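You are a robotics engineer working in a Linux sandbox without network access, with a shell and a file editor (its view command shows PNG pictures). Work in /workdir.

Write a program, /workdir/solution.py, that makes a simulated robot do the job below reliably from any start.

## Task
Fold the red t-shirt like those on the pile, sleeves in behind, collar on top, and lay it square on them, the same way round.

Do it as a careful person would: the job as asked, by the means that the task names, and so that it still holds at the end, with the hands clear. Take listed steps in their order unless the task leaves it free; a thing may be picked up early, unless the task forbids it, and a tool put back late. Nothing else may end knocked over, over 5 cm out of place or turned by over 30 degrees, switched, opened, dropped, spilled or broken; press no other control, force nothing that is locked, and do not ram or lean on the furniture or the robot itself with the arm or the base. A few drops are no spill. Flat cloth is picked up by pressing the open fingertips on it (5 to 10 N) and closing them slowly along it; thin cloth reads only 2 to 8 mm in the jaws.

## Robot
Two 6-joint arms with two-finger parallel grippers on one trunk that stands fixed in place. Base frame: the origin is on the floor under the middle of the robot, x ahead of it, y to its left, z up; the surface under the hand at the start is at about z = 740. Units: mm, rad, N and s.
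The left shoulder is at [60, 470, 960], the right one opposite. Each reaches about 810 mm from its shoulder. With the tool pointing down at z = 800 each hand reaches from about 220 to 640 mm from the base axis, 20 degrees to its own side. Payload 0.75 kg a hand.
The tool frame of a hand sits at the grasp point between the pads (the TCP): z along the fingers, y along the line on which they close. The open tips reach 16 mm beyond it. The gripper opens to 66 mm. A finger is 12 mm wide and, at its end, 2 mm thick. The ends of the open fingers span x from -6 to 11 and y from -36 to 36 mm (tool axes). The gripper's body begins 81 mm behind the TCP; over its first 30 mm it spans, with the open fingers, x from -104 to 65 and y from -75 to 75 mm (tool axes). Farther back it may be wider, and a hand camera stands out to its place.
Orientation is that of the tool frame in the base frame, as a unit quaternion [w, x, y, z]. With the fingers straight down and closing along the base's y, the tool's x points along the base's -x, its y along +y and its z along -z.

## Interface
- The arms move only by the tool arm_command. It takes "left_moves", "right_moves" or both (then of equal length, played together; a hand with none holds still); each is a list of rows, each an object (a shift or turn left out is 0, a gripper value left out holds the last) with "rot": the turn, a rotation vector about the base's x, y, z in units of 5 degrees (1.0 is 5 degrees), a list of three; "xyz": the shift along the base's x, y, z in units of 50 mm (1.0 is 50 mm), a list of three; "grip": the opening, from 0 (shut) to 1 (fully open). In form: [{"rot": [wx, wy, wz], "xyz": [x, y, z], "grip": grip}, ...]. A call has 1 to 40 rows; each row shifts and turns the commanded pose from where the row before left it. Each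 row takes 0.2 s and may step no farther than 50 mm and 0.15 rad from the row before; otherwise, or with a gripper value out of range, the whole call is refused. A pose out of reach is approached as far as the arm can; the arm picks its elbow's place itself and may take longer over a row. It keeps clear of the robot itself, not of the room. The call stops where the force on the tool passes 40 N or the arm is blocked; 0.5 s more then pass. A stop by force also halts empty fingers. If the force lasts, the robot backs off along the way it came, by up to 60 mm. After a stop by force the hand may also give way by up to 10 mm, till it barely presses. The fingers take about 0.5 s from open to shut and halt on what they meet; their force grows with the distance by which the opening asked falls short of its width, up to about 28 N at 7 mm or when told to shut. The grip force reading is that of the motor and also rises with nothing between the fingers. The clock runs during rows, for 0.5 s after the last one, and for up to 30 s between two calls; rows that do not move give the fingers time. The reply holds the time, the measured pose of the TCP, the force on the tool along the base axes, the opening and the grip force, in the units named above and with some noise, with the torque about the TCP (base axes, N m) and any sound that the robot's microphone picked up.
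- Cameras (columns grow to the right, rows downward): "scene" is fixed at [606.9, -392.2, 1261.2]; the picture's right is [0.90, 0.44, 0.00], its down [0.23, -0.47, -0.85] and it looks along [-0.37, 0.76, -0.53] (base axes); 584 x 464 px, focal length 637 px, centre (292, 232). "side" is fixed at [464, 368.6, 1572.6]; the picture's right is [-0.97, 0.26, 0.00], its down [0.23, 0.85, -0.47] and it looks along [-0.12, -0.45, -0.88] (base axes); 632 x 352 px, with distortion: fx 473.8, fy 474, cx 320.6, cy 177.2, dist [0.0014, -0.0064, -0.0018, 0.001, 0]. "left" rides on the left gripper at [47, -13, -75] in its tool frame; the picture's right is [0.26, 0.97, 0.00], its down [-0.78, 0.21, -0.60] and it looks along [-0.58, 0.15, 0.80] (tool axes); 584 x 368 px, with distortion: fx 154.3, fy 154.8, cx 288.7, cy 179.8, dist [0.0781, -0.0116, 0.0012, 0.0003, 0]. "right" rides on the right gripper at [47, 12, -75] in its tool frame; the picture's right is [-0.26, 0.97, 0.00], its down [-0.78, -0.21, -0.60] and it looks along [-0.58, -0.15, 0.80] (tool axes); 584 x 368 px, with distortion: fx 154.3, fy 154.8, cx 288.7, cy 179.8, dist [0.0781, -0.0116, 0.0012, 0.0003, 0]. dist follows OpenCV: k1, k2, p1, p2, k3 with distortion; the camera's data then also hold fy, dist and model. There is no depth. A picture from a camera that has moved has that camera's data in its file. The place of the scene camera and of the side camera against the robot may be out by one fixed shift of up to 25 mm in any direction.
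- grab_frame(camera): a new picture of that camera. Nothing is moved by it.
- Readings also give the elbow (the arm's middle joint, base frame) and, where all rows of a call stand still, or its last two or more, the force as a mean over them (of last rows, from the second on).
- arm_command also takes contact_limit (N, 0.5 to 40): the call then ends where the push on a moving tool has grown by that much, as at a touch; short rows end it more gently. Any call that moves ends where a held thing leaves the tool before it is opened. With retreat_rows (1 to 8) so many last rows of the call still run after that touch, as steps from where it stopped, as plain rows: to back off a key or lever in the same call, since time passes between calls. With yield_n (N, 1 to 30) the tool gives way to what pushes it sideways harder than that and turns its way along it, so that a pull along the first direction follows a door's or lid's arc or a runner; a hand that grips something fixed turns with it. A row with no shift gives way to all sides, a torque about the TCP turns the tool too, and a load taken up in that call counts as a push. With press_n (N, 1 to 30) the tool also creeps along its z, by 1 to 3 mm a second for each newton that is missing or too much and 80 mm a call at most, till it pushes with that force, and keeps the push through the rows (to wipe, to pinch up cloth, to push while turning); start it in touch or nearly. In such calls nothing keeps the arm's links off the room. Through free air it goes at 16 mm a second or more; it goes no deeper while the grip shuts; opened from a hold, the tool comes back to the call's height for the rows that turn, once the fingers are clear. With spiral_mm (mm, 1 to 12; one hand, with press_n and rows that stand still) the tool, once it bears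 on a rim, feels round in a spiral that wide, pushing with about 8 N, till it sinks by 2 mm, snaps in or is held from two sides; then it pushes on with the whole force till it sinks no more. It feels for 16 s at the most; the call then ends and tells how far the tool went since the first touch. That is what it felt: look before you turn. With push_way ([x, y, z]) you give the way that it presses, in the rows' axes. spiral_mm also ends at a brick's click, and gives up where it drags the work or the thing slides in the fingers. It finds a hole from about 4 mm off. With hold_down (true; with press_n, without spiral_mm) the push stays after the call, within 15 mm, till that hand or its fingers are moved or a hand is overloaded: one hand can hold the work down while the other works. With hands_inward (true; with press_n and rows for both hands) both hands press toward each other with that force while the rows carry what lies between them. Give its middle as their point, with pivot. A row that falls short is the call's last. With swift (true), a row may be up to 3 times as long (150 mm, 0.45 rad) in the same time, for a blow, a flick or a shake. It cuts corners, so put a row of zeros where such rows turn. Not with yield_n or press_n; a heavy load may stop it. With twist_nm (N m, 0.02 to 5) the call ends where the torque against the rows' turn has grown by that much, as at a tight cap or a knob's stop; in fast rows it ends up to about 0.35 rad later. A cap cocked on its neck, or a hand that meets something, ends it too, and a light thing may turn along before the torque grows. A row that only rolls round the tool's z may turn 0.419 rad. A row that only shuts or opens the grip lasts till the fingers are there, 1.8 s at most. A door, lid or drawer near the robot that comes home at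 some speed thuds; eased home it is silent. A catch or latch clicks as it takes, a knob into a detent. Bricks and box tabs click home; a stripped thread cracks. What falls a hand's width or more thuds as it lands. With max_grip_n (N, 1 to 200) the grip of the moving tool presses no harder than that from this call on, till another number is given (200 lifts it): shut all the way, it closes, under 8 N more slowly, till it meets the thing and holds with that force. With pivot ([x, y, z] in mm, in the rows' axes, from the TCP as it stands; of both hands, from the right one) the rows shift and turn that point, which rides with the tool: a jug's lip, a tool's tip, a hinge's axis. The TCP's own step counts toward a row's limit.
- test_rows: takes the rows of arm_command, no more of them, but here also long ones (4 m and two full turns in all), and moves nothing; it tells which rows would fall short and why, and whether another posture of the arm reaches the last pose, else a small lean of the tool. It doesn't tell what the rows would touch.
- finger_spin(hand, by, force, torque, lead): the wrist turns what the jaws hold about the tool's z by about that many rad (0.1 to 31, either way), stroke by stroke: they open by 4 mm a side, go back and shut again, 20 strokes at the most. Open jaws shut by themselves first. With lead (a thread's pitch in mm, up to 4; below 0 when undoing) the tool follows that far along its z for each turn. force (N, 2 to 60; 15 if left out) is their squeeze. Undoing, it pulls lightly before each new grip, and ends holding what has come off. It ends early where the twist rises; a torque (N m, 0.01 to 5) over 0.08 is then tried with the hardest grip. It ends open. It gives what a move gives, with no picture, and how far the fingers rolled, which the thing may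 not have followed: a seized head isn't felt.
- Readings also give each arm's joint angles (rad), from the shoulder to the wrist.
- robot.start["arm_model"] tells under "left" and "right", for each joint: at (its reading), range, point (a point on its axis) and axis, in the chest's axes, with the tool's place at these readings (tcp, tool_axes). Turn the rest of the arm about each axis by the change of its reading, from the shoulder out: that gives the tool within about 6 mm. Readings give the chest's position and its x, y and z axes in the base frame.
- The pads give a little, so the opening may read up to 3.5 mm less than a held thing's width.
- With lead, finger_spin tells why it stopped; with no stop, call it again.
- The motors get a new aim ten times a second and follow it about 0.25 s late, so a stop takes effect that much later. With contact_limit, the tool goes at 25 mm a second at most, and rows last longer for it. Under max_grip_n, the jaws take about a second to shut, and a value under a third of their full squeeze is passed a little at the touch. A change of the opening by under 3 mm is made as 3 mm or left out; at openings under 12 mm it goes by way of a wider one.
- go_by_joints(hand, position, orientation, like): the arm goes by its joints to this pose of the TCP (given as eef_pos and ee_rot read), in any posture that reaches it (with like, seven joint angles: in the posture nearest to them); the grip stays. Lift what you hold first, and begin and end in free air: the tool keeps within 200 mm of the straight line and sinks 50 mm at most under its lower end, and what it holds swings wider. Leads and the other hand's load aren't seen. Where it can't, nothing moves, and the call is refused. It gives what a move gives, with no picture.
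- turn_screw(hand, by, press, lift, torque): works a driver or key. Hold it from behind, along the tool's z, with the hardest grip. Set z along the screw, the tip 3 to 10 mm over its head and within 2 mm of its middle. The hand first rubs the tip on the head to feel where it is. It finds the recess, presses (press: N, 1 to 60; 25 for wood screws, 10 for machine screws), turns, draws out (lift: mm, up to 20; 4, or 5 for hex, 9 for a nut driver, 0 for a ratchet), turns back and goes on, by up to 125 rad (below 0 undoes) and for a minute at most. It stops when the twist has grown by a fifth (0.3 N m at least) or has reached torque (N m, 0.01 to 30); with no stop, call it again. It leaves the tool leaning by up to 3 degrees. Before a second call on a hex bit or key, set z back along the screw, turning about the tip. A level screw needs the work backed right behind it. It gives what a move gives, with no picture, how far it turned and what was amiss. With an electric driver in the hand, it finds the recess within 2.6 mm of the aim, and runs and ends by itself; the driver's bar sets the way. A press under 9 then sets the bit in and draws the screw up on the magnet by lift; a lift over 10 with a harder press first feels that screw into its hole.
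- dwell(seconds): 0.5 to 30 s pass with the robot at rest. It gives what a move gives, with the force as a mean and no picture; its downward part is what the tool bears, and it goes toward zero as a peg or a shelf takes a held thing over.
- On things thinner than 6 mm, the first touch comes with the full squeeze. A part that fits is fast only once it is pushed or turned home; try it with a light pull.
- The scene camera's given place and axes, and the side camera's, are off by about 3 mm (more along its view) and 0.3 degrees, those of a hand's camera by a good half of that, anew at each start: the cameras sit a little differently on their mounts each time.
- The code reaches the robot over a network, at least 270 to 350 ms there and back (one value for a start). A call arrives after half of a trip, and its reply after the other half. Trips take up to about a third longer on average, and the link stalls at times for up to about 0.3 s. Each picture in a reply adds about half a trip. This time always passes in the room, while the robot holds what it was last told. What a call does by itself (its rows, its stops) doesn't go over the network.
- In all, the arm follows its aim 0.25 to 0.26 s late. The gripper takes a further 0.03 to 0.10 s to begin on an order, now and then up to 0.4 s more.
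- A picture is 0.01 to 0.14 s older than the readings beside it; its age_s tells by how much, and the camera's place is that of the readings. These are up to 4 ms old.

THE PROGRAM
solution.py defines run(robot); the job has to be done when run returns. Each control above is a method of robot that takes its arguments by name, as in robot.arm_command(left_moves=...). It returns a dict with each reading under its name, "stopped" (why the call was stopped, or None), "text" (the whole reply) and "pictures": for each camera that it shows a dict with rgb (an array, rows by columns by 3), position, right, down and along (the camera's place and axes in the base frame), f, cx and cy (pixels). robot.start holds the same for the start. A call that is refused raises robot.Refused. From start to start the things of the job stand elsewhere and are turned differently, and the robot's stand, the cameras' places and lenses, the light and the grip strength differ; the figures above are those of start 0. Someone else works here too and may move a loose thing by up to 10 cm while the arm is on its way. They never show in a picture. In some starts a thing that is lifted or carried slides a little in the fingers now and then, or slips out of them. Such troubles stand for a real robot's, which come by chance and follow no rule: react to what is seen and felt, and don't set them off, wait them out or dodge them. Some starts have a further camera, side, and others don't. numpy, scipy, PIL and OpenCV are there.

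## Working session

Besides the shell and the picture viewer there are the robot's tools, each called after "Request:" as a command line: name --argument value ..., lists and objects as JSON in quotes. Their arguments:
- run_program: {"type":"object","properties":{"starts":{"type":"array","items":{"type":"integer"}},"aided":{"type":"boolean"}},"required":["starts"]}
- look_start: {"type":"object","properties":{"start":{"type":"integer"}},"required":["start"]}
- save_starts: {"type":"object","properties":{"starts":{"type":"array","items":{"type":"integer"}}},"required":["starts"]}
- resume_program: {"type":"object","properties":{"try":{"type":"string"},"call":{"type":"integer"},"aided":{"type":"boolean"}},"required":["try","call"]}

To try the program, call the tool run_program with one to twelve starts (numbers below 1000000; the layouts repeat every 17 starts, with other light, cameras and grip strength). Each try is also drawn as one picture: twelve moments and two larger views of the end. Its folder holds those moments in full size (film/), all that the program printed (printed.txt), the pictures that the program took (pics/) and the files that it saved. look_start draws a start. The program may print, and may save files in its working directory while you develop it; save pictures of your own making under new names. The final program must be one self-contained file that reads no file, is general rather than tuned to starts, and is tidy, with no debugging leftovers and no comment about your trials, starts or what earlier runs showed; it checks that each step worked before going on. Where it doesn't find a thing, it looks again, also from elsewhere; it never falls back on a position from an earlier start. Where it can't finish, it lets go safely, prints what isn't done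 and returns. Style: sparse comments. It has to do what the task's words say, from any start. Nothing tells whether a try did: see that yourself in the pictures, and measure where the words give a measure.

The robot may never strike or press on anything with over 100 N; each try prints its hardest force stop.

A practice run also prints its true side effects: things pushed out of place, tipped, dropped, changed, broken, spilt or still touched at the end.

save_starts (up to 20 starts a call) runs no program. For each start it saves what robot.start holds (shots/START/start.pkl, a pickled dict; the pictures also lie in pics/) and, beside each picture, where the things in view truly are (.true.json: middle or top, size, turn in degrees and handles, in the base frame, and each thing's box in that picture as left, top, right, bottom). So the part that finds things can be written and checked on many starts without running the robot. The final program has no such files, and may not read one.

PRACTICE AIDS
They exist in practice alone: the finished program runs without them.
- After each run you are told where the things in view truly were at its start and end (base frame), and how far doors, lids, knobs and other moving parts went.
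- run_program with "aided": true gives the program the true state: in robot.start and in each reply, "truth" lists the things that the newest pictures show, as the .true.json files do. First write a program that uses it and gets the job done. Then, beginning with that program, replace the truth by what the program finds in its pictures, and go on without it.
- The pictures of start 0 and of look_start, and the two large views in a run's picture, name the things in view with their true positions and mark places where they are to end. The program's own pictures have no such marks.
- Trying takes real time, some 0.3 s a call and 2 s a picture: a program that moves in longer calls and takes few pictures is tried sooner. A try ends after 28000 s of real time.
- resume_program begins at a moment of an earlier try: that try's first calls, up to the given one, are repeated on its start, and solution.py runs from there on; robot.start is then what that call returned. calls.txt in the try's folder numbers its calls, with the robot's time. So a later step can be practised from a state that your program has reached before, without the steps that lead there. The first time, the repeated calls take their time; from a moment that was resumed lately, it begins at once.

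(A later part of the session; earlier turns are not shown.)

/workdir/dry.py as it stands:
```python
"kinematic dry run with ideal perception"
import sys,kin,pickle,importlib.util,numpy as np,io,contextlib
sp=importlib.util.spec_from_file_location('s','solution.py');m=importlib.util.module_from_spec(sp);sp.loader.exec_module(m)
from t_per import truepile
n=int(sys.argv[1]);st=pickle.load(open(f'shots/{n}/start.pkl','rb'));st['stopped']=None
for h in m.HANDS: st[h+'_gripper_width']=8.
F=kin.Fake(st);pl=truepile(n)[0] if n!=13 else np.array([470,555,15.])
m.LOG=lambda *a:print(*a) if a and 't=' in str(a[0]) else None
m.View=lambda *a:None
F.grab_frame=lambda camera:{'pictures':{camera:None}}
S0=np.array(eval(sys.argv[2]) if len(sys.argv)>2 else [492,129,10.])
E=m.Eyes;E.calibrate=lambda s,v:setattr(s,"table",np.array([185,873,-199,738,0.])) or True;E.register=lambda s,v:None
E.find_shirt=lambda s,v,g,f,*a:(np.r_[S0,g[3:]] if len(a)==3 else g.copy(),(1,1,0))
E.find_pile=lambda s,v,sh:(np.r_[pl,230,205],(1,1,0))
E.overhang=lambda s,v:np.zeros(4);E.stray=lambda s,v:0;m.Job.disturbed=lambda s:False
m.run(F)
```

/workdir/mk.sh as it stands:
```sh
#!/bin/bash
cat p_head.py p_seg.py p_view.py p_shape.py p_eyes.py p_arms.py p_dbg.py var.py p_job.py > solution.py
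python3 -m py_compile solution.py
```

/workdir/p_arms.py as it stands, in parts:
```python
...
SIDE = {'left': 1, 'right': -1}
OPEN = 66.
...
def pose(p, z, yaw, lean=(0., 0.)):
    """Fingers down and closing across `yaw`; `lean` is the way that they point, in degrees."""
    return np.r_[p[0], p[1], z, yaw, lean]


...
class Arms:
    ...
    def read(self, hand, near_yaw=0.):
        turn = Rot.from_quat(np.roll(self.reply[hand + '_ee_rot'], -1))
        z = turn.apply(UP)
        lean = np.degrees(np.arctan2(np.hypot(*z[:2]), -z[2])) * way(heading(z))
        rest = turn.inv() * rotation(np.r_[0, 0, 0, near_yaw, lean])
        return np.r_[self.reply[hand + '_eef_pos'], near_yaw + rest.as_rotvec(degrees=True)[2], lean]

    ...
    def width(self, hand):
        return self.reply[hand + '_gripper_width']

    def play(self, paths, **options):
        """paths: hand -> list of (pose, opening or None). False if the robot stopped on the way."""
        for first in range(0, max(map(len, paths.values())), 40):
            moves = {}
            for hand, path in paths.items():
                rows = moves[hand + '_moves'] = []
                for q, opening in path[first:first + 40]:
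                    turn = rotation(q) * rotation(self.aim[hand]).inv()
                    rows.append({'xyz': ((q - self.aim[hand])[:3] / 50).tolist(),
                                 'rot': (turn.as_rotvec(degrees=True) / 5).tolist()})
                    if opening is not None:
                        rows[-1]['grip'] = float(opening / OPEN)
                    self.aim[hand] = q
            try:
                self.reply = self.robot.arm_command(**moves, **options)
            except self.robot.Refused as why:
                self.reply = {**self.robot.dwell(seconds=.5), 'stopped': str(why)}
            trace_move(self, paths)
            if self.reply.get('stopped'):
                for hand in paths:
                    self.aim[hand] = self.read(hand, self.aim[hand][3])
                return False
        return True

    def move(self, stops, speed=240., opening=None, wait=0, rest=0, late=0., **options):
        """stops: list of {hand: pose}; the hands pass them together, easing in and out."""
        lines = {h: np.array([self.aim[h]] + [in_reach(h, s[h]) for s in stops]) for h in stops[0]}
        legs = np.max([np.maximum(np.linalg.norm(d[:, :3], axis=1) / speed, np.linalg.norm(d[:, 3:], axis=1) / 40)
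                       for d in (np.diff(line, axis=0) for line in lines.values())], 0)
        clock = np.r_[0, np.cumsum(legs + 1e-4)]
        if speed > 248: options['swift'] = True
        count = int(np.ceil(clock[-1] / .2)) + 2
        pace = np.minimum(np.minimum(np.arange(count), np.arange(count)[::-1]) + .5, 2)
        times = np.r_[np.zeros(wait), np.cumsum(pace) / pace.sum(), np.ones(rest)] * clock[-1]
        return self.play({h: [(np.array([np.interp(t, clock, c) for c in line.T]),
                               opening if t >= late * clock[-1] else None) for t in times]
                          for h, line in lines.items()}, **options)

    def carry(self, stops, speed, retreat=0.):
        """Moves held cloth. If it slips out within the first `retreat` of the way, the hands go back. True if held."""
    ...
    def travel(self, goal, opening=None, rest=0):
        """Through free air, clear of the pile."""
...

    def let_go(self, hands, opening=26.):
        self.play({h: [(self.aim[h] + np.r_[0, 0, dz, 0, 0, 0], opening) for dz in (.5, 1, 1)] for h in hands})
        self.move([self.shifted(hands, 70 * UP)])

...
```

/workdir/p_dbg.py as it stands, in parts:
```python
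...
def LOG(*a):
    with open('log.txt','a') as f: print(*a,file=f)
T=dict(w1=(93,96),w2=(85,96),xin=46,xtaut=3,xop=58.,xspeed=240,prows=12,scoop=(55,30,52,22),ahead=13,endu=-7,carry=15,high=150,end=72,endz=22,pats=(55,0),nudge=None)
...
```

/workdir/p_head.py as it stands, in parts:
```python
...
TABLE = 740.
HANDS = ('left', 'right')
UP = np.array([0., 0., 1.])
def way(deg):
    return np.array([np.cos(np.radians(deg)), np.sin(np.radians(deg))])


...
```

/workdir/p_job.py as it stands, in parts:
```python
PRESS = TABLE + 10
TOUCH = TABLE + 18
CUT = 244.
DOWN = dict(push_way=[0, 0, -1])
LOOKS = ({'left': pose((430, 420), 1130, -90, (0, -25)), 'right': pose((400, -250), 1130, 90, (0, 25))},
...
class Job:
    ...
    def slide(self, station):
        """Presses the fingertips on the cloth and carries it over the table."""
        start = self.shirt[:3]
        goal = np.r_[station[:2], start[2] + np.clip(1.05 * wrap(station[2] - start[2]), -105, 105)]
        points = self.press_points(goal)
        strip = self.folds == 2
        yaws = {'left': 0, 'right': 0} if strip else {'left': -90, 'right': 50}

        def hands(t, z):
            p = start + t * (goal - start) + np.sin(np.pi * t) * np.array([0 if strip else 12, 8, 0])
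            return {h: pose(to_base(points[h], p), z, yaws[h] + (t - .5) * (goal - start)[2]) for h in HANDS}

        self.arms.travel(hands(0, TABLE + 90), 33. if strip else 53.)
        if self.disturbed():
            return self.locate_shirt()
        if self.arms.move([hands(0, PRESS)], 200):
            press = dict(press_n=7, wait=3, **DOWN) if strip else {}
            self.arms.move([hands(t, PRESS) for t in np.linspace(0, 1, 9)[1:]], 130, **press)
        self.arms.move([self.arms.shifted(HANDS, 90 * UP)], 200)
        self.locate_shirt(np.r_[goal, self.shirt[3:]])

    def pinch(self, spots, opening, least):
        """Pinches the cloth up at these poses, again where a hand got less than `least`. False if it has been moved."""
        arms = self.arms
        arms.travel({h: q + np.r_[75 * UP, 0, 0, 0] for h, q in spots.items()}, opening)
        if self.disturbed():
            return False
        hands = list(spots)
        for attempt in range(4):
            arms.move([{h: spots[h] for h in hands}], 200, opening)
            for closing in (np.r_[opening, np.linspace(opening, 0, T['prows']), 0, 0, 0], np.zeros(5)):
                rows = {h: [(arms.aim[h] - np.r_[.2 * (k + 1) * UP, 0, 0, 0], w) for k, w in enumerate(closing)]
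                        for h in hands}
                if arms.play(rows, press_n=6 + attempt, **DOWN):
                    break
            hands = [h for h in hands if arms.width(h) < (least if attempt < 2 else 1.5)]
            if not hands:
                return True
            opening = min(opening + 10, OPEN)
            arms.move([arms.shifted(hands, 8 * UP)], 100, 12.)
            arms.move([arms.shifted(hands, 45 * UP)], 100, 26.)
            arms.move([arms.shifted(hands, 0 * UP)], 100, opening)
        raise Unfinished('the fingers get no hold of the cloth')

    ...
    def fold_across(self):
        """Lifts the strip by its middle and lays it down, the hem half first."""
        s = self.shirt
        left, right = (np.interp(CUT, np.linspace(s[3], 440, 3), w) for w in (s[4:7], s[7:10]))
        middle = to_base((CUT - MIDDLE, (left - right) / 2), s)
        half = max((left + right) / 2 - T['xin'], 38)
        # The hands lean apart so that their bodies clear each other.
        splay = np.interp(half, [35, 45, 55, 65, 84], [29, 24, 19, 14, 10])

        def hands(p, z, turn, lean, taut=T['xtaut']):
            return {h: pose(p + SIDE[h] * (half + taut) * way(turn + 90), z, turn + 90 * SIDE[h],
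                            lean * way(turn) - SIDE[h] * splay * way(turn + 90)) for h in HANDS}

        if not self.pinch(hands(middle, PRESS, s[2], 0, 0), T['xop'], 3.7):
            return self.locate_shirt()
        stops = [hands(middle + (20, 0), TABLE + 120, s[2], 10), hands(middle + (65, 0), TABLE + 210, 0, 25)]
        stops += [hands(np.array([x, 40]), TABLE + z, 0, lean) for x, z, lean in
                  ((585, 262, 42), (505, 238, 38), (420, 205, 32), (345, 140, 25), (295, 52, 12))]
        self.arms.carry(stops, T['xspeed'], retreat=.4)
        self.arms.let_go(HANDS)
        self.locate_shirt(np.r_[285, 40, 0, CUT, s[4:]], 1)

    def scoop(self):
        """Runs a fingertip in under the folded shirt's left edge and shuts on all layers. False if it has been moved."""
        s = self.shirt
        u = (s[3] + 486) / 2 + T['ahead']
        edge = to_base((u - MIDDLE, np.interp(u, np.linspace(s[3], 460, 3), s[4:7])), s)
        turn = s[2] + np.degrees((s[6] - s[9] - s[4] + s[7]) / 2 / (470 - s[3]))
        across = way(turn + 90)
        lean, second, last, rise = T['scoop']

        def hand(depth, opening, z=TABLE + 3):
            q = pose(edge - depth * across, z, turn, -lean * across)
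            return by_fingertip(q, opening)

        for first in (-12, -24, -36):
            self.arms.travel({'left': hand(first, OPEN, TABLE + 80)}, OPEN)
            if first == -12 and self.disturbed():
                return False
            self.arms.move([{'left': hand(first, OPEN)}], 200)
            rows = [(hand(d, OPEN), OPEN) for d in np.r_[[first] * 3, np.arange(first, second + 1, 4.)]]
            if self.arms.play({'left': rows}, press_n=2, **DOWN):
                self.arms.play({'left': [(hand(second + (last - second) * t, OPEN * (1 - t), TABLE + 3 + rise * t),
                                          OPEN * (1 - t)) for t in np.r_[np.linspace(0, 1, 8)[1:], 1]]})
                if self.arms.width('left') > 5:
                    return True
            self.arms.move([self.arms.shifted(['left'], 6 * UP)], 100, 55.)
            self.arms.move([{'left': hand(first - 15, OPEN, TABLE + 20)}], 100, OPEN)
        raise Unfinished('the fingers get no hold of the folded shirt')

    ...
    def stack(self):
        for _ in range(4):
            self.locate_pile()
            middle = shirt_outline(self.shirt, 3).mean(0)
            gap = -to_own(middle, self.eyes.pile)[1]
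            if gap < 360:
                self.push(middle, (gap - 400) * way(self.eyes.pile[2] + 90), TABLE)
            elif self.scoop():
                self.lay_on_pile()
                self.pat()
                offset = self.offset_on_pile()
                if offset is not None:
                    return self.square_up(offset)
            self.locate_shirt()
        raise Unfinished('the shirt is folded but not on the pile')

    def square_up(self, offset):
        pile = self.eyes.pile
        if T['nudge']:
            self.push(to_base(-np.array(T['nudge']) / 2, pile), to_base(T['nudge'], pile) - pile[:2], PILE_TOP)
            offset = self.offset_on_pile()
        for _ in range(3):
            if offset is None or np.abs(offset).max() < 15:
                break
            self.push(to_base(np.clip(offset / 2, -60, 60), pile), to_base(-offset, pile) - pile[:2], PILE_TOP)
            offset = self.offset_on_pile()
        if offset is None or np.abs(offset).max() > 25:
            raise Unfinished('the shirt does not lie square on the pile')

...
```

```bash
cd /workdir && python3 - <<'E'
s=open('p_arms.py').read()
s=s.replace('''    def play(self, paths, **options):''','''    def settle(self, hands):
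        """Counts the next rows from where the hands are read, which makes up for sag and creep."""
        for hand in hands:
            self.aim[hand] = self.read(hand, self.aim[hand][3])

    def play(self, paths, **options):''')
s=s.replace('''            if self.reply.get('stopped'):
                for hand in paths:
                    self.aim[hand] = self.read(hand, self.aim[hand][3])
                return False
''','''            if self.reply.get('stopped') or 'press_n' in options:
                self.settle(paths)
            if self.reply.get('stopped'):
                return False
''')
s=s.replace('''    def let_go(self''','''    def hover(self, goal, opening):
        self.travel(goal, opening)
        self.settle(goal)

    def let_go(self''')
s=s.replace("        if speed > 248: options['swift'] = True\n","")
open('p_arms.py','w').write(s)

s=open('p_job.py').read()
s=s.replace("PRESS = TABLE + 10\nTOUCH = TABLE + 18\nCUT = 244.\n","PRESS = TABLE + 12\nTOUCH = TABLE + 26\n")
s=s.replace("self.arms.travel(hands(0, TABLE + 90)","self.arms.hover(hands(0, TABLE + 90)")
s=s.replace("        arms.travel({h: q + np.r_[75 * UP, 0, 0, 0] for h, q in spots.items()}, opening)","        arms.hover({h: q + np.r_[75 * UP, 0, 0, 0] for h, q in spots.items()}, opening)")
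a=s.index("            for closing in (np.r_[opening");b=s.index("            if not hands:")
s=s[:a]+'''            for _ in range(4):
                steps = int(max(arms.width(h) for h in hands) / T['pstep']) + 1
                rows = {h: [(arms.aim[h] - np.r_[.2 * (k + 1) * UP, 0, 0, 0], w) for k, w in enumerate(
                    [None, None, *np.linspace(arms.width(h), 0, steps + 1)[1:], 0, 0, 0])] for h in hands}
                if arms.play(rows, press_n=6 + attempt, **DOWN) and all(arms.width(h) < 16 for h in hands):
                    break
            hands = [h for h in hands if not (least if attempt < 2 else 1.5) < arms.width(h) < 16]
'''+s[b:]
s=s.replace('''        s = self.shirt
        left, right = (np.interp(CUT''','''        s = self.shirt
        CUT = T['cut']
        left, right = (np.interp(CUT''')
s=s.replace("half = max((left + right) / 2 - T['xin'], 38)","half = T['half']")
s=s.replace("splay = np.interp(half, [35, 45, 55, 65, 84], [29, 24, 19, 14, 10])","splay = np.interp(half, [28, 35, 45, 55], [34, 29, 24, 19])")
s=s.replace('''        def hands(p, z, turn, lean, taut=T['xtaut']):
            return {h: pose(p + SIDE[h] * (half + taut) * way(turn + 90), z, turn + 90 * SIDE[h],
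                            lean * way(turn) - SIDE[h] * splay * way(turn + 90)) for h in HANDS}
''','''        def hands(p, z, turn, lean, taut=T['xtaut'], roll=T['xroll']):
            return {h: pose(p + SIDE[h] * (half + taut + roll * .25) * way(turn + 90), z, turn + 90 * SIDE[h],
                            lean * way(turn) - SIDE[h] * (splay + roll) * way(turn + 90)) for h in HANDS}
''')
s=s.replace("hands(middle, PRESS, s[2], 0, 0)","hands(middle, PRESS, s[2], 0, 0, 0)")
s=s.replace("TABLE + 120, s[2], 10), hands(middle + (65, 0), TABLE + 210, 0, 25)]","TABLE + 130, s[2], 10), hands(middle + (65, 0), TABLE + 220, 0, 25)]")
s=s.replace("((585, 262, 42), (505, 238, 38), (420, 205, 32), (345, 140, 25), (295, 52, 12))]","((585, 272 + T['xdz'], 42), (505, 248 + T['xdz'], 38), (420, 214 + T['xdz'], 32), (345, 148, 25), (295, 60, 12))]")
s=s.replace("self.arms.travel({'left': hand(first, OPEN, TABLE + 80)}, OPEN)","self.arms.hover({'left': hand(first, OPEN, TABLE + 80)}, OPEN)")
s=s.replace("np.abs(offset).max() < 15","np.abs(offset).max() < 22")
open('p_job.py','w').write(s)

s=open('p_dbg.py').read()
a=s.index('T=dict(');b=s.index('\n',a)
s=s[:a]+"T=dict(w1=(84,95),w2=(83,95),half=44,cut=238,xdz=-6,xroll=0,xtaut=3,xop=58.,xspeed=240,pstep=7,scoop=(55,36,54,28),ahead=13,endu=-5,carry=10,high=130,end=76,endz=24,pats=(55,0,-55),nudge=None)"+s[b:]
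s=s.replace("    LOG(s)\n","    x=r.get('text','').split('chest axes')[-1].split('\\n',1)[1:]\n    LOG(s,*[t.replace('\\n',' ')[:300] for t in x if t.strip() and not r.get('stopped')])\n",1)
open('p_dbg.py','w').write(s)
E
cat > var.py <<'E'



VB=dict(half=35);VC=dict(half=38,xroll=12);VD=dict(half=29,w1=(80,93),w2=(79,93))
VAR={0:dict(),1:dict(VB),2:dict(VC),3:dict(VD),
     4:dict(carry=0,high=115),5:dict(VB,carry=0,high=115),6:dict(VC,carry=0,high=115),7:dict(VD,carry=0,high=115),
     8:dict(xroll=15,ahead=3),9:dict(VB,xroll=15,ahead=3),11:dict(VB,xtaut=-2,ahead=3,w1=(86,100),w2=(85,100)),12:dict(VB,xdz=-24,cut=230)}


E
./mk.sh; for s in 0 2 3 9 12; do echo == $s; python3 dry.py $s 2>&1 | grep -A2 -B2 -E 'fold_across' | cut -c1-200; done; grep -n 'def \|clear' kin.py | head -20
```

```text
== 0
   [left] rows 17 ikerr 0.0 dq 0.27 clear 24 reach 531 q4 -0.36..0.53 q5 0.20..0.78 q6 1.73..2.85 
   [right] rows 17 ikerr 0.0 dq 0.27 clear 24 reach 582 q4 -0.40..0.34 q5 0.34..0.95 q6 2.26..2.95 
  fold_across  t=92.4 real=1  | l [295.  87. 800.] e[0. 0. 0.] Fz 0.0 w 8.0 0.1 | r [295.  -7. 800.] e[0. 0. 0.] Fz 1.3 w 8.0 0.1
   [left] rows 3 ikerr 0.0 dq 0.00 clear 24 reach 359 q4 0.27..0.27 q5 0.20..0.21 q6 2.31..2.31 
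   [right] rows 3 ikerr 0.0 dq 0.00 clear 24 reach 428 q4 0.02..0.02 q5 0.34..0.34 q6 2.65..2.65 
== 2
   [left] rows 17 ikerr 0.0 dq 0.79 clear 23 reach 506 q4 0.47..2.19 q5 0.08..0.75 q6 0.37..1.80 !!!!
   [right] rows 17 ikerr 0.0 dq 1.47 clear 23 reach 557 q4 -0.15..1.82 q5 0.06..0.77 q6 0.85..2.69 !!!!
  fold_across  t=92.4 real=1  | l [295.  84. 800.] e[0. 0. 0.] Fz -0.2 w 8.0 0.0 | r [295.  -4. 800.] e[0. 0. 0.] Fz 0.0 w 8.0 0.2
   [left] rows 3 ikerr 0.0 dq 0.00 clear 24 reach 326 q4 2.18..2.18 q5 0.28..0.28 q6 0.37..0.38 
   [right] rows 3 ikerr 0.0 dq 0.01 clear 24 reach 393 q4 1.81..1.82 q5 0.16..0.16 q6 0.85..0.86 
== 3
   [left] rows 17 ikerr 0.0 dq 0.90 clear 26 reach 523 q4 -0.14..1.53 q5 0.09..0.73 q6 1.06..2.61 !!!!
   [right] rows 17 ikerr 0.0 dq 0.38 clear 26 reach 574 q4 -0.34..0.56 q5 0.17..0.77 q6 2.08..2.93 
  fold_across  t=92.4 real=1  | l [295.  72. 800.] e[0. 0. 0.] Fz -0.2 w 8.0 0.0 | r [295.   8. 800.] e[0. 0. 0.] Fz 0.0 w 8.0 0.2
   [left] rows 3 ikerr 0.0 dq 0.01 clear 26 reach 349 q4 1.52..1.53 q5 0.14..0.14 q6 1.07..1.07 
   [right] rows 3 ikerr 0.0 dq 0.00 clear 26 reach 418 q4 0.51..0.52 q5 0.17..0.17 q6 2.17..2.17 
== 9
   [left] rows 17 ikerr 0.0 dq 0.47 clear 22 reach 501 q4 0.71..2.38 q5 0.14..0.74 q6 0.12..1.58 !!!!
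   [right] rows 17 ikerr 0.0 dq 1.36 clear 22 reach 555 q4 0.29..2.40 q5 0.04..0.74 q6 0.20..2.15 !!!!
  fold_across  t=92.4 real=1  | l [295.   81.7 800. ] e[ 0. -0.  0.] Fz -0.4 w 8.0 0.0 | r [295.   -1.7 800. ] e[0.  0.1 0. ] Fz 0.4 w 8.0 0.0
   [left] rows 3 ikerr 0.0 dq 0.00 clear 22 reach 320 q4 2.32..2.33 q5 0.39..0.39 q6 0.22..0.22 
   [right] rows 3 ikerr 0.0 dq 0.00 clear 22 reach 386 q4 2.22..2.23 q5 0.24..0.25 q6 0.44..0.44 
== 12
   [left] rows 17 ikerr 0.0 dq 0.47 clear 25 reach 521 q4 -0.31..0.78 q5 0.14..0.73 q6 1.61..2.78 !!!!
   [right] rows 17 ikerr 0.0 dq 0.23 clear 25 reach 573 q4 -0.40..0.45 q5 0.25..0.84 q6 2.18..2.94 
  fold_across  t=92.4 real=1  | l [295.  78. 800.] e[0. 0. 0.] Fz 0.6 w 8.0 0.1 | r [295.   2. 800.] e[0. 0. 0.] Fz 0.2 w 8.0 0.0
   [left] rows 3 ikerr 0.0 dq 0.01 clear 25 reach 355 q4 0.77..0.77 q5 0.14..0.14 q6 1.82..1.82 
   [right] rows 3 ikerr 0.0 dq 0.00 clear 25 reach 424 q4 0.19..0.19 q5 0.25..0.25 q6 2.49..2.49 
4:def fk(h,q,M=S['arm_model']):
14:def ik(h,P,R,q):
25:    "kinematic stand-in for the robot: reports reach, joint and clearance trouble"
27:    def __init__(s,start=S,verbose=True):
32:    def arm_command(s,left_moves=None,right_moves=None,**kw):
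37:            worst=0;dq=0;clear=1e9;reach=0;qs=[]
45:                clear=min(clear,np.maximum(B[:,0]-180,B[:,2]-833).min(),(B[:,2]-742).min(),(740-B[:,1]).min(),(865-B[:,0]).min())
48:            if s.v:print(f'   [{h}] rows {n} ikerr {worst:.1f} dq {dq:.2f} clear {clear:.0f} reach {reach:.0f} q4 {qs[:,4].min():.2f}..{qs[:,4].max():.2f} q5 {qs[:,5].min():.2f}..{qs[:,5].max():.2f} q6 {qs[:,6].min():.2f}..{qs[:,6].max():.2f}','!!!!' if worst>1 or clear<12 or dq>.4 else '')
52:    def grab_frame(s,camera): return dict(s.st)
53:    def dwell(s,seconds): return dict(s.st)
```

```bash
cd /workdir && sed -i 's/(420, 214 + T\[.xdz.\], 32), (345, 148, 25), (295, 60, 12))\]/(420, 214 + T["xdz"], 35), (345, 148, 33), (295, 60, 30))]/' p_job.py && ./mk.sh; for s in 0 1 2 3 9 12; do echo == $s; python3 dry.py $s 2>&1 | grep -A5 -B2 -E 'fold_across' | grep rows | cut -c1-200; done
```

```text
== 0
   [left] rows 17 ikerr 255.1 dq 0.32 clear 7 reach 531 q4 -1.70..0.53 q5 0.27..0.78 q6 1.73..3.05 !!!!
   [right] rows 17 ikerr 164.0 dq 0.27 clear 7 reach 582 q4 -1.20..0.34 q5 0.34..0.95 q6 2.26..3.05 !!!!
   [left] rows 3 ikerr 254.1 dq 0.00 clear 7 reach 337 q4 -1.70..-1.69 q5 0.27..0.27 q6 3.05..3.05 !!!!
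   [right] rows 3 ikerr 163.4 dq 0.00 clear 7 reach 409 q4 -1.20..-1.20 q5 0.34..0.34 q6 3.05..3.05 !!!!
   [left] rows 4 ikerr 235.0 dq 0.26 clear 7 reach 342 q4 -1.61..-1.04 q5 0.27..0.32 q6 3.05..3.05 !!!!
   [right] rows 4 ikerr 152.0 dq 0.14 clear 7 reach 414 q4 -1.15..-0.84 q5 0.35..0.44 q6 3.05..3.05 !!!!
== 1
   [left] rows 17 ikerr 328.1 dq 0.44 clear 5 reach 528 q4 -2.06..0.66 q5 0.21..0.75 q6 1.62..3.05 !!!!
   [right] rows 17 ikerr 212.6 dq 0.25 clear 5 reach 578 q4 -1.44..0.44 q5 0.28..0.86 q6 2.18..3.05 !!!!
   [left] rows 3 ikerr 327.0 dq 0.00 clear 5 reach 334 q4 -2.06..-2.05 q5 0.26..0.26 q6 3.05..3.05 !!!!
   [right] rows 3 ikerr 211.9 dq 0.00 clear 5 reach 407 q4 -1.43..-1.43 q5 0.28..0.28 q6 3.05..3.05 !!!!
   [left] rows 4 ikerr 307.1 dq 0.31 clear 10 reach 338 q4 -1.96..-1.25 q5 0.23..0.25 q6 3.05..3.05 !!!!
   [right] rows 4 ikerr 197.7 dq 0.19 clear 10 reach 410 q4 -1.37..-0.96 q5 0.29..0.35 q6 3.05..3.05 !!!!
== 2
   [left] rows 17 ikerr 0.0 dq 0.54 clear 2 reach 506 q4 0.26..0.84 q5 -0.47..0.75 q6 1.46..2.36 !!!!
   [right] rows 17 ikerr 419.5 dq 0.57 clear 2 reach 557 q4 -2.47..0.54 q5 0.12..0.77 q6 2.05..3.05 !!!!
   [left] rows 3 ikerr 0.0 dq 0.00 clear 2 reach 302 q4 0.26..0.26 q5 -0.47..-0.47 q6 2.36..2.36 !!!!
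   [right] rows 3 ikerr 419.0 dq 0.00 clear 2 reach 378 q4 -2.46..-2.46 q5 0.30..0.30 q6 3.05..3.05 !!!!
   [left] rows 4 ikerr 0.0 dq 0.11 clear 2 reach 304 q4 0.28..0.50 q5 -0.44..-0.25 q6 2.11..2.34 !!!!
   [right] rows 4 ikerr 407.9 dq 0.31 clear 2 reach 381 q4 -2.41..-1.77 q5 0.18..0.28 q6 3.05..3.05 !!!!
== 3
   [left] rows 17 ikerr 401.2 dq 0.59 clear 0 reach 523 q4 -2.42..0.79 q5 0.14..0.73 q6 1.51..3.05 !!!!
   [right] rows 17 ikerr 278.9 dq 0.33 clear 0 reach 574 q4 -1.76..0.56 q5 0.24..0.77 q6 2.08..3.05 !!!!
   [left] rows 3 ikerr 400.5 dq 0.00 clear 0 reach 329 q4 -2.42..-2.42 q5 0.29..0.29 q6 3.05..3.05 !!!!
   [right] rows 3 ikerr 278.0 dq 0.00 clear 0 reach 403 q4 -1.76..-1.76 q5 0.25..0.25 q6 3.05..3.05 !!!!
   [left] rows 4 ikerr 386.1 dq 0.38 clear 10 reach 334 q4 -2.35..-1.57 q5 0.18..0.27 q6 3.05..3.05 !!!!
   [right] rows 4 ikerr 261.2 dq 0.23 clear 10 reach 404 q4 -1.68..-1.15 q5 0.25..0.27 q6 3.05..3.05 !!!!
== 9
   [left] rows 17 ikerr 46.6 dq 0.77 clear 3 reach 501 q4 0.71..3.05 q5 0.11..0.74 q6 -0.67..1.58 !!!!
   [right] rows 17 ikerr 8.5 dq 1.34 clear 3 reach 555 q4 -0.61..0.73 q5 -0.42..0.74 q6 1.81..3.05 !!!!
   [left] rows 3 ikerr 46.7 dq 0.00 clear 3 reach 295 q4 3.05..3.05 q5 0.58..0.58 q6 -0.65..-0.65 !!!!
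   [right] rows 3 ikerr 0.0 dq 0.00 clear 3 reach 368 q4 0.38..0.39 q5 -0.42..-0.42 q6 2.30..2.30 !!!!
   [left] rows 4 ikerr 56.8 dq 0.09 clear 3 reach 294 q4 3.05..3.05 q5 0.35..0.55 q6 -0.72..-0.65 !!!!
   [right] rows 4 ikerr 0.0 dq 0.13 clear 3 reach 367 q4 0.41..0.66 q5 -0.40..-0.25 q6 2.01..2.28 !!!!
== 12
   [left] rows 17 ikerr 328.1 dq 0.44 clear 5 reach 521 q4 -2.06..0.67 q5 0.21..0.73 q6 1.61..3.05 !!!!
   [right] rows 17 ikerr 212.7 dq 0.23 clear 5 reach 573 q4 -1.44..0.45 q5 0.28..0.84 q6 2.18..3.05 !!!!
   [left] rows 3 ikerr 327.0 dq 0.00 clear 5 reach 334 q4 -2.06..-2.05 q5 0.26..0.26 q6 3.05..3.05 !!!!
   [right] rows 3 ikerr 211.9 dq 0.00 clear 5 reach 407 q4 -1.43..-1.43 q5 0.28..0.28 q6 3.05..3.05 !!!!
   [left] rows 4 ikerr 307.1 dq 0.31 clear 10 reach 338 q4 -1.96..-1.25 q5 0.23..0.25 q6 3.05..3.05 !!!!
   [right] rows 4 ikerr 197.7 dq 0.19 clear 10 reach 410 q4 -1.37..-0.96 q5 0.29..0.35 q6 3.05..3.05 !!!!
```

```bash
cd /workdir && python3 - <<'E'
s=open('p_job.py').read()
a=s.index("        stops += [hands(np.array([x, 40])");b=s.index("        self.arms.carry(stops, T['xspeed']")
s=s[:a]+'''        stops += [hands(np.array([x, 40]), TABLE + z, 0, lean, roll=T['xroll'] * k) for x, z, lean, k in
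                  ((585, 272 + T['xdz'], 42, 1), (505, 248 + T['xdz'], 36, 1), (420, 214 + T['xdz'], 26, 1),
                   (350, 148, 13, .6), (302, 60, 2, 0))]
'''+s[b:]
s=s.replace("np.r_[285, 40, 0, CUT","np.r_[275, 38, 0, CUT")
open('p_job.py','w').write(s)
E
./mk.sh; for s in 0 1 2 3 9 12; do echo == $s; python3 dry.py $s 2>&1 | grep -A0 -B2 -E 'fold_across' | grep rows | cut -c1-200; done
```

```text
== 0
   [left] rows 17 ikerr 0.0 dq 0.17 clear 44 reach 531 q4 -0.20..0.59 q5 0.43..0.78 q6 1.73..2.46 
   [right] rows 17 ikerr 0.0 dq 0.24 clear 44 reach 582 q4 -0.29..0.39 q5 0.52..0.95 q6 2.26..2.62 
== 1
   [left] rows 17 ikerr 0.0 dq 0.21 clear 39 reach 527 q4 -0.09..0.82 q5 0.39..0.75 q6 1.62..2.38 
   [right] rows 17 ikerr 0.0 dq 0.22 clear 39 reach 578 q4 -0.23..0.56 q5 0.45..0.86 q6 2.12..2.58 
== 2
   [left] rows 17 ikerr 0.0 dq 0.16 clear 40 reach 506 q4 0.47..0.84 q5 0.26..0.75 q6 1.46..1.83 
   [right] rows 17 ikerr 0.0 dq 0.18 clear 40 reach 557 q4 0.08..0.53 q5 0.31..0.77 q6 2.05..2.31 
== 3
   [left] rows 17 ikerr 0.0 dq 0.25 clear 30 reach 523 q4 0.05..1.09 q5 0.36..0.73 q6 1.48..2.25 
   [right] rows 17 ikerr 0.0 dq 0.21 clear 30 reach 573 q4 -0.15..0.77 q5 0.39..0.77 q6 1.91..2.53 
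== 9
   [left] rows 17 ikerr 0.0 dq 0.16 clear 36 reach 500 q4 0.71..1.09 q5 0.24..0.74 q6 1.32..1.74 
   [right] rows 17 ikerr 0.0 dq 0.18 clear 36 reach 556 q4 0.30..0.71 q5 0.24..0.74 q6 1.88..2.14 
== 12
   [left] rows 17 ikerr 0.0 dq 0.21 clear 39 reach 520 q4 -0.11..0.82 q5 0.39..0.73 q6 1.61..2.39 
   [right] rows 17 ikerr 0.0 dq 0.19 clear 39 reach 573 q4 -0.25..0.56 q5 0.45..0.84 q6 2.12..2.60 
```

Request:
run_program --starts '[0,1,2,3,4,5,6,7,8,9,11,12]' --aided true

```text
start 0: the program ran to its end; ended at 196 s after 90 calls; force stops 0; side effects: none; picture: runs/015_start0/film.png
truly, at the start (base frame, mm): red t-shirt middle [514.0, 132.0, 742.0], its own corners (two of the hem, then the upper outer ends) [[226.0, 266.0, 742.0], [290.0, -93.0, 743.0], [687.0, -117.0, 743.0], [591.0, 424.0, 743.0]], the middle of its top edge [735.0, 170.0, 742.0], 100% lying open; folded red t-shirt middle [463.0, 547.0, 771.0], turned -72.0 degrees; folded red t-shirt middle [473.0, 560.0, 750.0], turned -74.0 degrees
truly, at the end (base frame, mm): red t-shirt middle [464.0, 560.0, 794.0], its own corners (two of the hem, then the upper outer ends) [[528.0, 644.0, 794.0], [577.0, 538.0, 785.0], [524.0, 623.0, 790.0], [525.0, 573.0, 787.0]], the middle of its top edge [575.0, 609.0, 780.0], 29% lying open; folded red t-shirt middle [463.0, 547.0, 771.0], turned -72.0 degrees; folded red t-shirt middle [473.0, 560.0, 750.0], turned -74.0 degrees

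start 1: the program ran to its end; ended at 195 s after 97 calls; force stops 0; side effects: none; picture: runs/015_start1/film.png
truly, at the start (base frame, mm): red t-shirt middle [514.0, 132.0, 742.0], its own corners (two of the hem, then the upper outer ends) [[226.0, 266.0, 742.0], [290.0, -93.0, 743.0], [687.0, -117.0, 743.0], [591.0, 424.0, 743.0]], the middle of its top edge [735.0, 170.0, 742.0], 100% lying open; folded red t-shirt middle [402.0, 564.0, 771.0], turned -78.0 degrees; folded red t-shirt middle [413.0, 577.0, 750.0], turned -81.0 degrees
truly, at the end (base frame, mm): red t-shirt middle [391.0, 560.0, 794.0], its own corners (two of the hem, then the upper outer ends) [[466.0, 621.0, 791.0], [487.0, 542.0, 790.0], [426.0, 631.0, 793.0], [442.0, 544.0, 789.0]], the middle of its top edge [501.0, 619.0, 783.0], 28% lying open; folded red t-shirt middle [402.0, 564.0, 771.0], turned -78.0 degrees; folded red t-shirt middle [413.0, 577.0, 750.0], turned -81.0 degrees

start 2: the program ran to its end; ended at 191 s after 90 calls; force stops 0; side effects: none; picture: runs/015_start2/film.png
truly, at the start (base frame, mm): red t-shirt middle [514.0, 132.0, 742.0], its own corners (two of the hem, then the upper outer ends) [[226.0, 266.0, 742.0], [290.0, -93.0, 743.0], [687.0, -117.0, 743.0], [591.0, 424.0, 743.0]], the middle of its top edge [735.0, 170.0, 742.0], 100% lying open; folded red t-shirt middle [375.0, 581.0, 771.0], turned -83.0 degrees; folded red t-shirt middle [387.0, 590.0, 750.0], turned -86.0 degrees
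truly, at the end (base frame, mm): red t-shirt middle [362.0, 595.0, 796.0], its own corners (two of the hem, then the upper outer ends) [[447.0, 652.0, 791.0], [451.0, 509.0, 792.0], [448.0, 646.0, 794.0], [419.0, 571.0, 787.0]], the middle of its top edge [483.0, 617.0, 788.0], 27% lying open; folded red t-shirt middle [375.0, 581.0, 771.0], turned -83.0 degrees; folded red t-shirt middle [387.0, 590.0, 750.0], turned -86.0 degrees

start 3: the program ran to its end; ended at 193 s after 90 calls; force stops 0; side effects: none; picture: runs/015_start3/film.png
truly, at the start (base frame, mm): red t-shirt middle [514.0, 132.0, 742.0], its own corners (two of the hem, then the upper outer ends) [[226.0, 266.0, 742.0], [290.0, -93.0, 743.0], [687.0, -117.0, 743.0], [591.0, 424.0, 743.0]], the middle of its top edge [735.0, 170.0, 742.0], 100% lying open; folded red t-shirt middle [411.0, 574.0, 771.0], turned -89.0 degrees; folded red t-shirt middle [420.0, 577.0, 750.0], turned -92.0 degrees
truly, at the end (base frame, mm): red t-shirt middle [406.0, 587.0, 797.0], its own corners (two of the hem, then the upper outer ends) [[478.0, 654.0, 786.0], [476.0, 525.0, 787.0], [467.0, 667.0, 796.0], [445.0, 555.0, 787.0]], the middle of its top edge [533.0, 598.0, 776.0], 27% lying open; folded red t-shirt middle [411.0, 574.0, 771.0], turned -89.0 degrees; folded red t-shirt middle [420.0, 577.0, 750.0], turned -92.0 degrees

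start 4: the program ran to its end; ended at 192 s after 90 calls; force stops 0; side effects: none; picture: runs/015_start4/film.png
truly, at the start (base frame, mm): red t-shirt middle [514.0, 132.0, 742.0], its own corners (two of the hem, then the upper outer ends) [[226.0, 266.0, 742.0], [290.0, -93.0, 743.0], [687.0, -116.0, 743.0], [591.0, 424.0, 743.0]], the middle of its top edge [734.0, 171.0, 742.0], 100% lying open; folded red t-shirt middle [417.0, 566.0, 771.0], turned -93.0 degrees; folded red t-shirt middle [426.0, 566.0, 750.0], turned -96.0 degrees
truly, at the end (base frame, mm): red t-shirt middle [407.0, 562.0, 793.0], its own corners (two of the hem, then the upper outer ends) [[509.0, 610.0, 788.0], [494.0, 502.0, 789.0], [465.0, 608.0, 794.0], [457.0, 534.0, 787.0]], the middle of its top edge [531.0, 579.0, 783.0], 29% lying open; folded red t-shirt middle [417.0, 566.0, 771.0], turned -93.0 degrees; folded red t-shirt middle [426.0, 566.0, 750.0], turned -96.0 degrees

start 5: the program ran to its end; ended at 202 s after 91 calls; force stops 0; side effects: none; picture: runs/015_start5/film.png
truly, at the start (base frame, mm): red t-shirt middle [514.0, 132.0, 742.0], its own corners (two of the hem, then the upper outer ends) [[226.0, 266.0, 742.0], [290.0, -93.0, 743.0], [687.0, -117.0, 743.0], [591.0, 424.0, 743.0]], the middle of its top edge [735.0, 170.0, 742.0], 100% lying open; folded red t-shirt middle [503.0, 555.0, 771.0], turned -70.0 degrees; folded red t-shirt middle [511.0, 567.0, 750.0], turned -72.0 degrees
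truly, at the end (base frame, mm): red t-shirt middle [478.0, 575.0, 797.0], its own corners (two of the hem, then the upper outer ends) [[551.0, 660.0, 786.0], [578.0, 585.0, 786.0], [505.0, 642.0, 805.0], [527.0, 560.0, 790.0]], the middle of its top edge [584.0, 626.0, 783.0], 24% lying open; folded red t-shirt middle [503.0, 555.0, 771.0], turned -70.0 degrees; folded red t-shirt middle [511.0, 567.0, 750.0], turned -72.0 degrees

start 6: the program ran to its end; ended at 200 s after 94 calls; force stops 0; side effects: none; picture: runs/015_start6/film.png
truly, at the start (base frame, mm): red t-shirt middle [514.0, 132.0, 742.0], its own corners (two of the hem, then the upper outer ends) [[226.0, 266.0, 742.0], [290.0, -93.0, 743.0], [687.0, -117.0, 743.0], [591.0, 424.0, 743.0]], the middle of its top edge [735.0, 170.0, 742.0], 100% lying open; folded red t-shirt middle [401.0, 537.0, 771.0], turned -71.0 degrees; folded red t-shirt middle [410.0, 549.0, 750.0], turned -74.0 degrees
truly, at the end (base frame, mm): red t-shirt middle [393.0, 528.0, 794.0], its own corners (two of the hem, then the upper outer ends) [[459.0, 601.0, 792.0], [503.0, 517.0, 789.0], [476.0, 571.0, 783.0], [450.0, 530.0, 787.0]], the middle of its top edge [502.0, 587.0, 783.0], 29% lying open; folded red t-shirt middle [401.0, 537.0, 771.0], turned -71.0 degrees; folded red t-shirt middle [410.0, 549.0, 750.0], turned -74.0 degrees

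start 7: the program ran to its end; ended at 191 s after 91 calls; force stops 0; side effects: none; picture: runs/015_start7/film.png
truly, at the start (base frame, mm): red t-shirt middle [514.0, 132.0, 742.0], its own corners (two of the hem, then the upper outer ends) [[226.0, 266.0, 742.0], [290.0, -93.0, 743.0], [687.0, -117.0, 743.0], [591.0, 424.0, 743.0]], the middle of its top edge [735.0, 170.0, 742.0], 100% lying open; folded red t-shirt middle [450.0, 574.0, 771.0], turned -92.0 degrees; folded red t-shirt middle [459.0, 576.0, 750.0], turned -94.0 degrees
truly, at the end (base frame, mm): red t-shirt middle [449.0, 606.0, 795.0], its own corners (two of the hem, then the upper outer ends) [[553.0, 634.0, 783.0], [555.0, 576.0, 786.0], [500.0, 653.0, 801.0], [491.0, 559.0, 790.0]], the middle of its top edge [569.0, 608.0, 780.0], 25% lying open; folded red t-shirt middle [450.0, 575.0, 771.0], turned -92.0 degrees; folded red t-shirt middle [459.0, 576.0, 750.0], turned -94.0 degrees

start 8: the program ran to its end; ended at 187 s after 90 calls; force stops 0; side effects: none; picture: runs/015_start8/film.png
truly, at the start (base frame, mm): red t-shirt middle [514.0, 132.0, 742.0], its own corners (two of the hem, then the upper outer ends) [[226.0, 266.0, 742.0], [290.0, -93.0, 743.0], [687.0, -117.0, 743.0], [591.0, 424.0, 743.0]], the middle of its top edge [735.0, 170.0, 742.0], 100% lying open; folded red t-shirt middle [398.0, 556.0, 771.0], turned -89.0 degrees
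truly, at the end (base frame, mm): red t-shirt middle [394.0, 578.0, 794.0], its own corners (two of the hem, then the upper outer ends) [[478.0, 575.0, 791.0], [489.0, 499.0, 786.0], [449.0, 632.0, 796.0], [445.0, 552.0, 787.0]], the middle of its top edge [517.0, 585.0, 779.0], 29% lying open; folded red t-shirt middle [398.0, 556.0, 771.0], turned -89.0 degrees; folded red t-shirt middle [407.0, 560.0, 750.0], turned -91.0 degrees

start 9: the program ran to its end; ended at 201 s after 92 calls; force stops 0; side effects: none; picture: runs/015_start9/film.png
truly, at the start (base frame, mm): red t-shirt middle [514.0, 132.0, 742.0], its own corners (two of the hem, then the upper outer ends) [[226.0, 266.0, 742.0], [290.0, -93.0, 743.0], [687.0, -117.0, 743.0], [591.0, 424.0, 743.0]], the middle of its top edge [735.0, 170.0, 742.0], 100% lying open; folded red t-shirt middle [388.0, 559.0, 771.0], turned -89.0 degrees; folded red t-shirt middle [397.0, 563.0, 750.0], turned -91.0 degrees
truly, at the end (base frame, mm): red t-shirt middle [377.0, 574.0, 794.0], its own corners (two of the hem, then the upper outer ends) [[463.0, 636.0, 788.0], [485.0, 509.0, 785.0], [419.0, 623.0, 796.0], [430.0, 544.0, 787.0]], the middle of its top edge [501.0, 590.0, 783.0], 29% lying open; folded red t-shirt middle [388.0, 559.0, 771.0], turned -89.0 degrees; folded red t-shirt middle [397.0, 563.0, 750.0], turned -91.0 degrees

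start 11: the program ran to its end; ended at 192 s after 90 calls; force stops 0; side effects: none; picture: runs/015_start11/film.png
truly, at the start (base frame, mm): red t-shirt middle [514.0, 132.0, 742.0], its own corners (two of the hem, then the upper outer ends) [[226.0, 266.0, 742.0], [290.0, -93.0, 743.0], [687.0, -117.0, 743.0], [591.0, 424.0, 743.0]], the middle of its top edge [735.0, 170.0, 742.0], 100% lying open; folded red t-shirt middle [417.0, 552.0, 771.0], turned -80.0 degrees; folded red t-shirt middle [428.0, 565.0, 750.0], turned -83.0 degrees
truly, at the end (base frame, mm): red t-shirt middle [402.0, 570.0, 794.0], its own corners (two of the hem, then the upper outer ends) [[487.0, 646.0, 787.0], [497.0, 502.0, 786.0], [468.0, 622.0, 800.0], [464.0, 564.0, 787.0]], the middle of its top edge [530.0, 577.0, 783.0], 30% lying open; folded red t-shirt middle [417.0, 552.0, 771.0], turned -80.0 degrees; folded red t-shirt middle [428.0, 565.0, 750.0], turned -83.0 degrees

start 12: the program ran to its end; ended at 197 s after 91 calls; force stops 0; side effects: none; picture: runs/015_start12/film.png
truly, at the start (base frame, mm): red t-shirt middle [514.0, 132.0, 742.0], its own corners (two of the hem, then the upper outer ends) [[226.0, 266.0, 742.0], [290.0, -93.0, 743.0], [687.0, -117.0, 743.0], [591.0, 424.0, 743.0]], the middle of its top edge [735.0, 170.0, 742.0], 100% lying open; folded red t-shirt middle [533.0, 557.0, 771.0], turned -81.0 degrees; folded red t-shirt middle [545.0, 569.0, 750.0], turned -84.0 degrees
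truly, at the end (base frame, mm): red t-shirt middle [523.0, 560.0, 797.0], its own corners (two of the hem, then the upper outer ends) [[601.0, 629.0, 783.0], [608.0, 505.0, 783.0], [567.0, 612.0, 793.0], [567.0, 534.0, 798.0]], the middle of its top edge [632.0, 580.0, 783.0], 25% lying open; folded red t-shirt middle [533.0, 557.0, 771.0], turned -81.0 degrees; folded red t-shirt middle [545.0, 569.0, 750.0], turned -84.0 degrees
```

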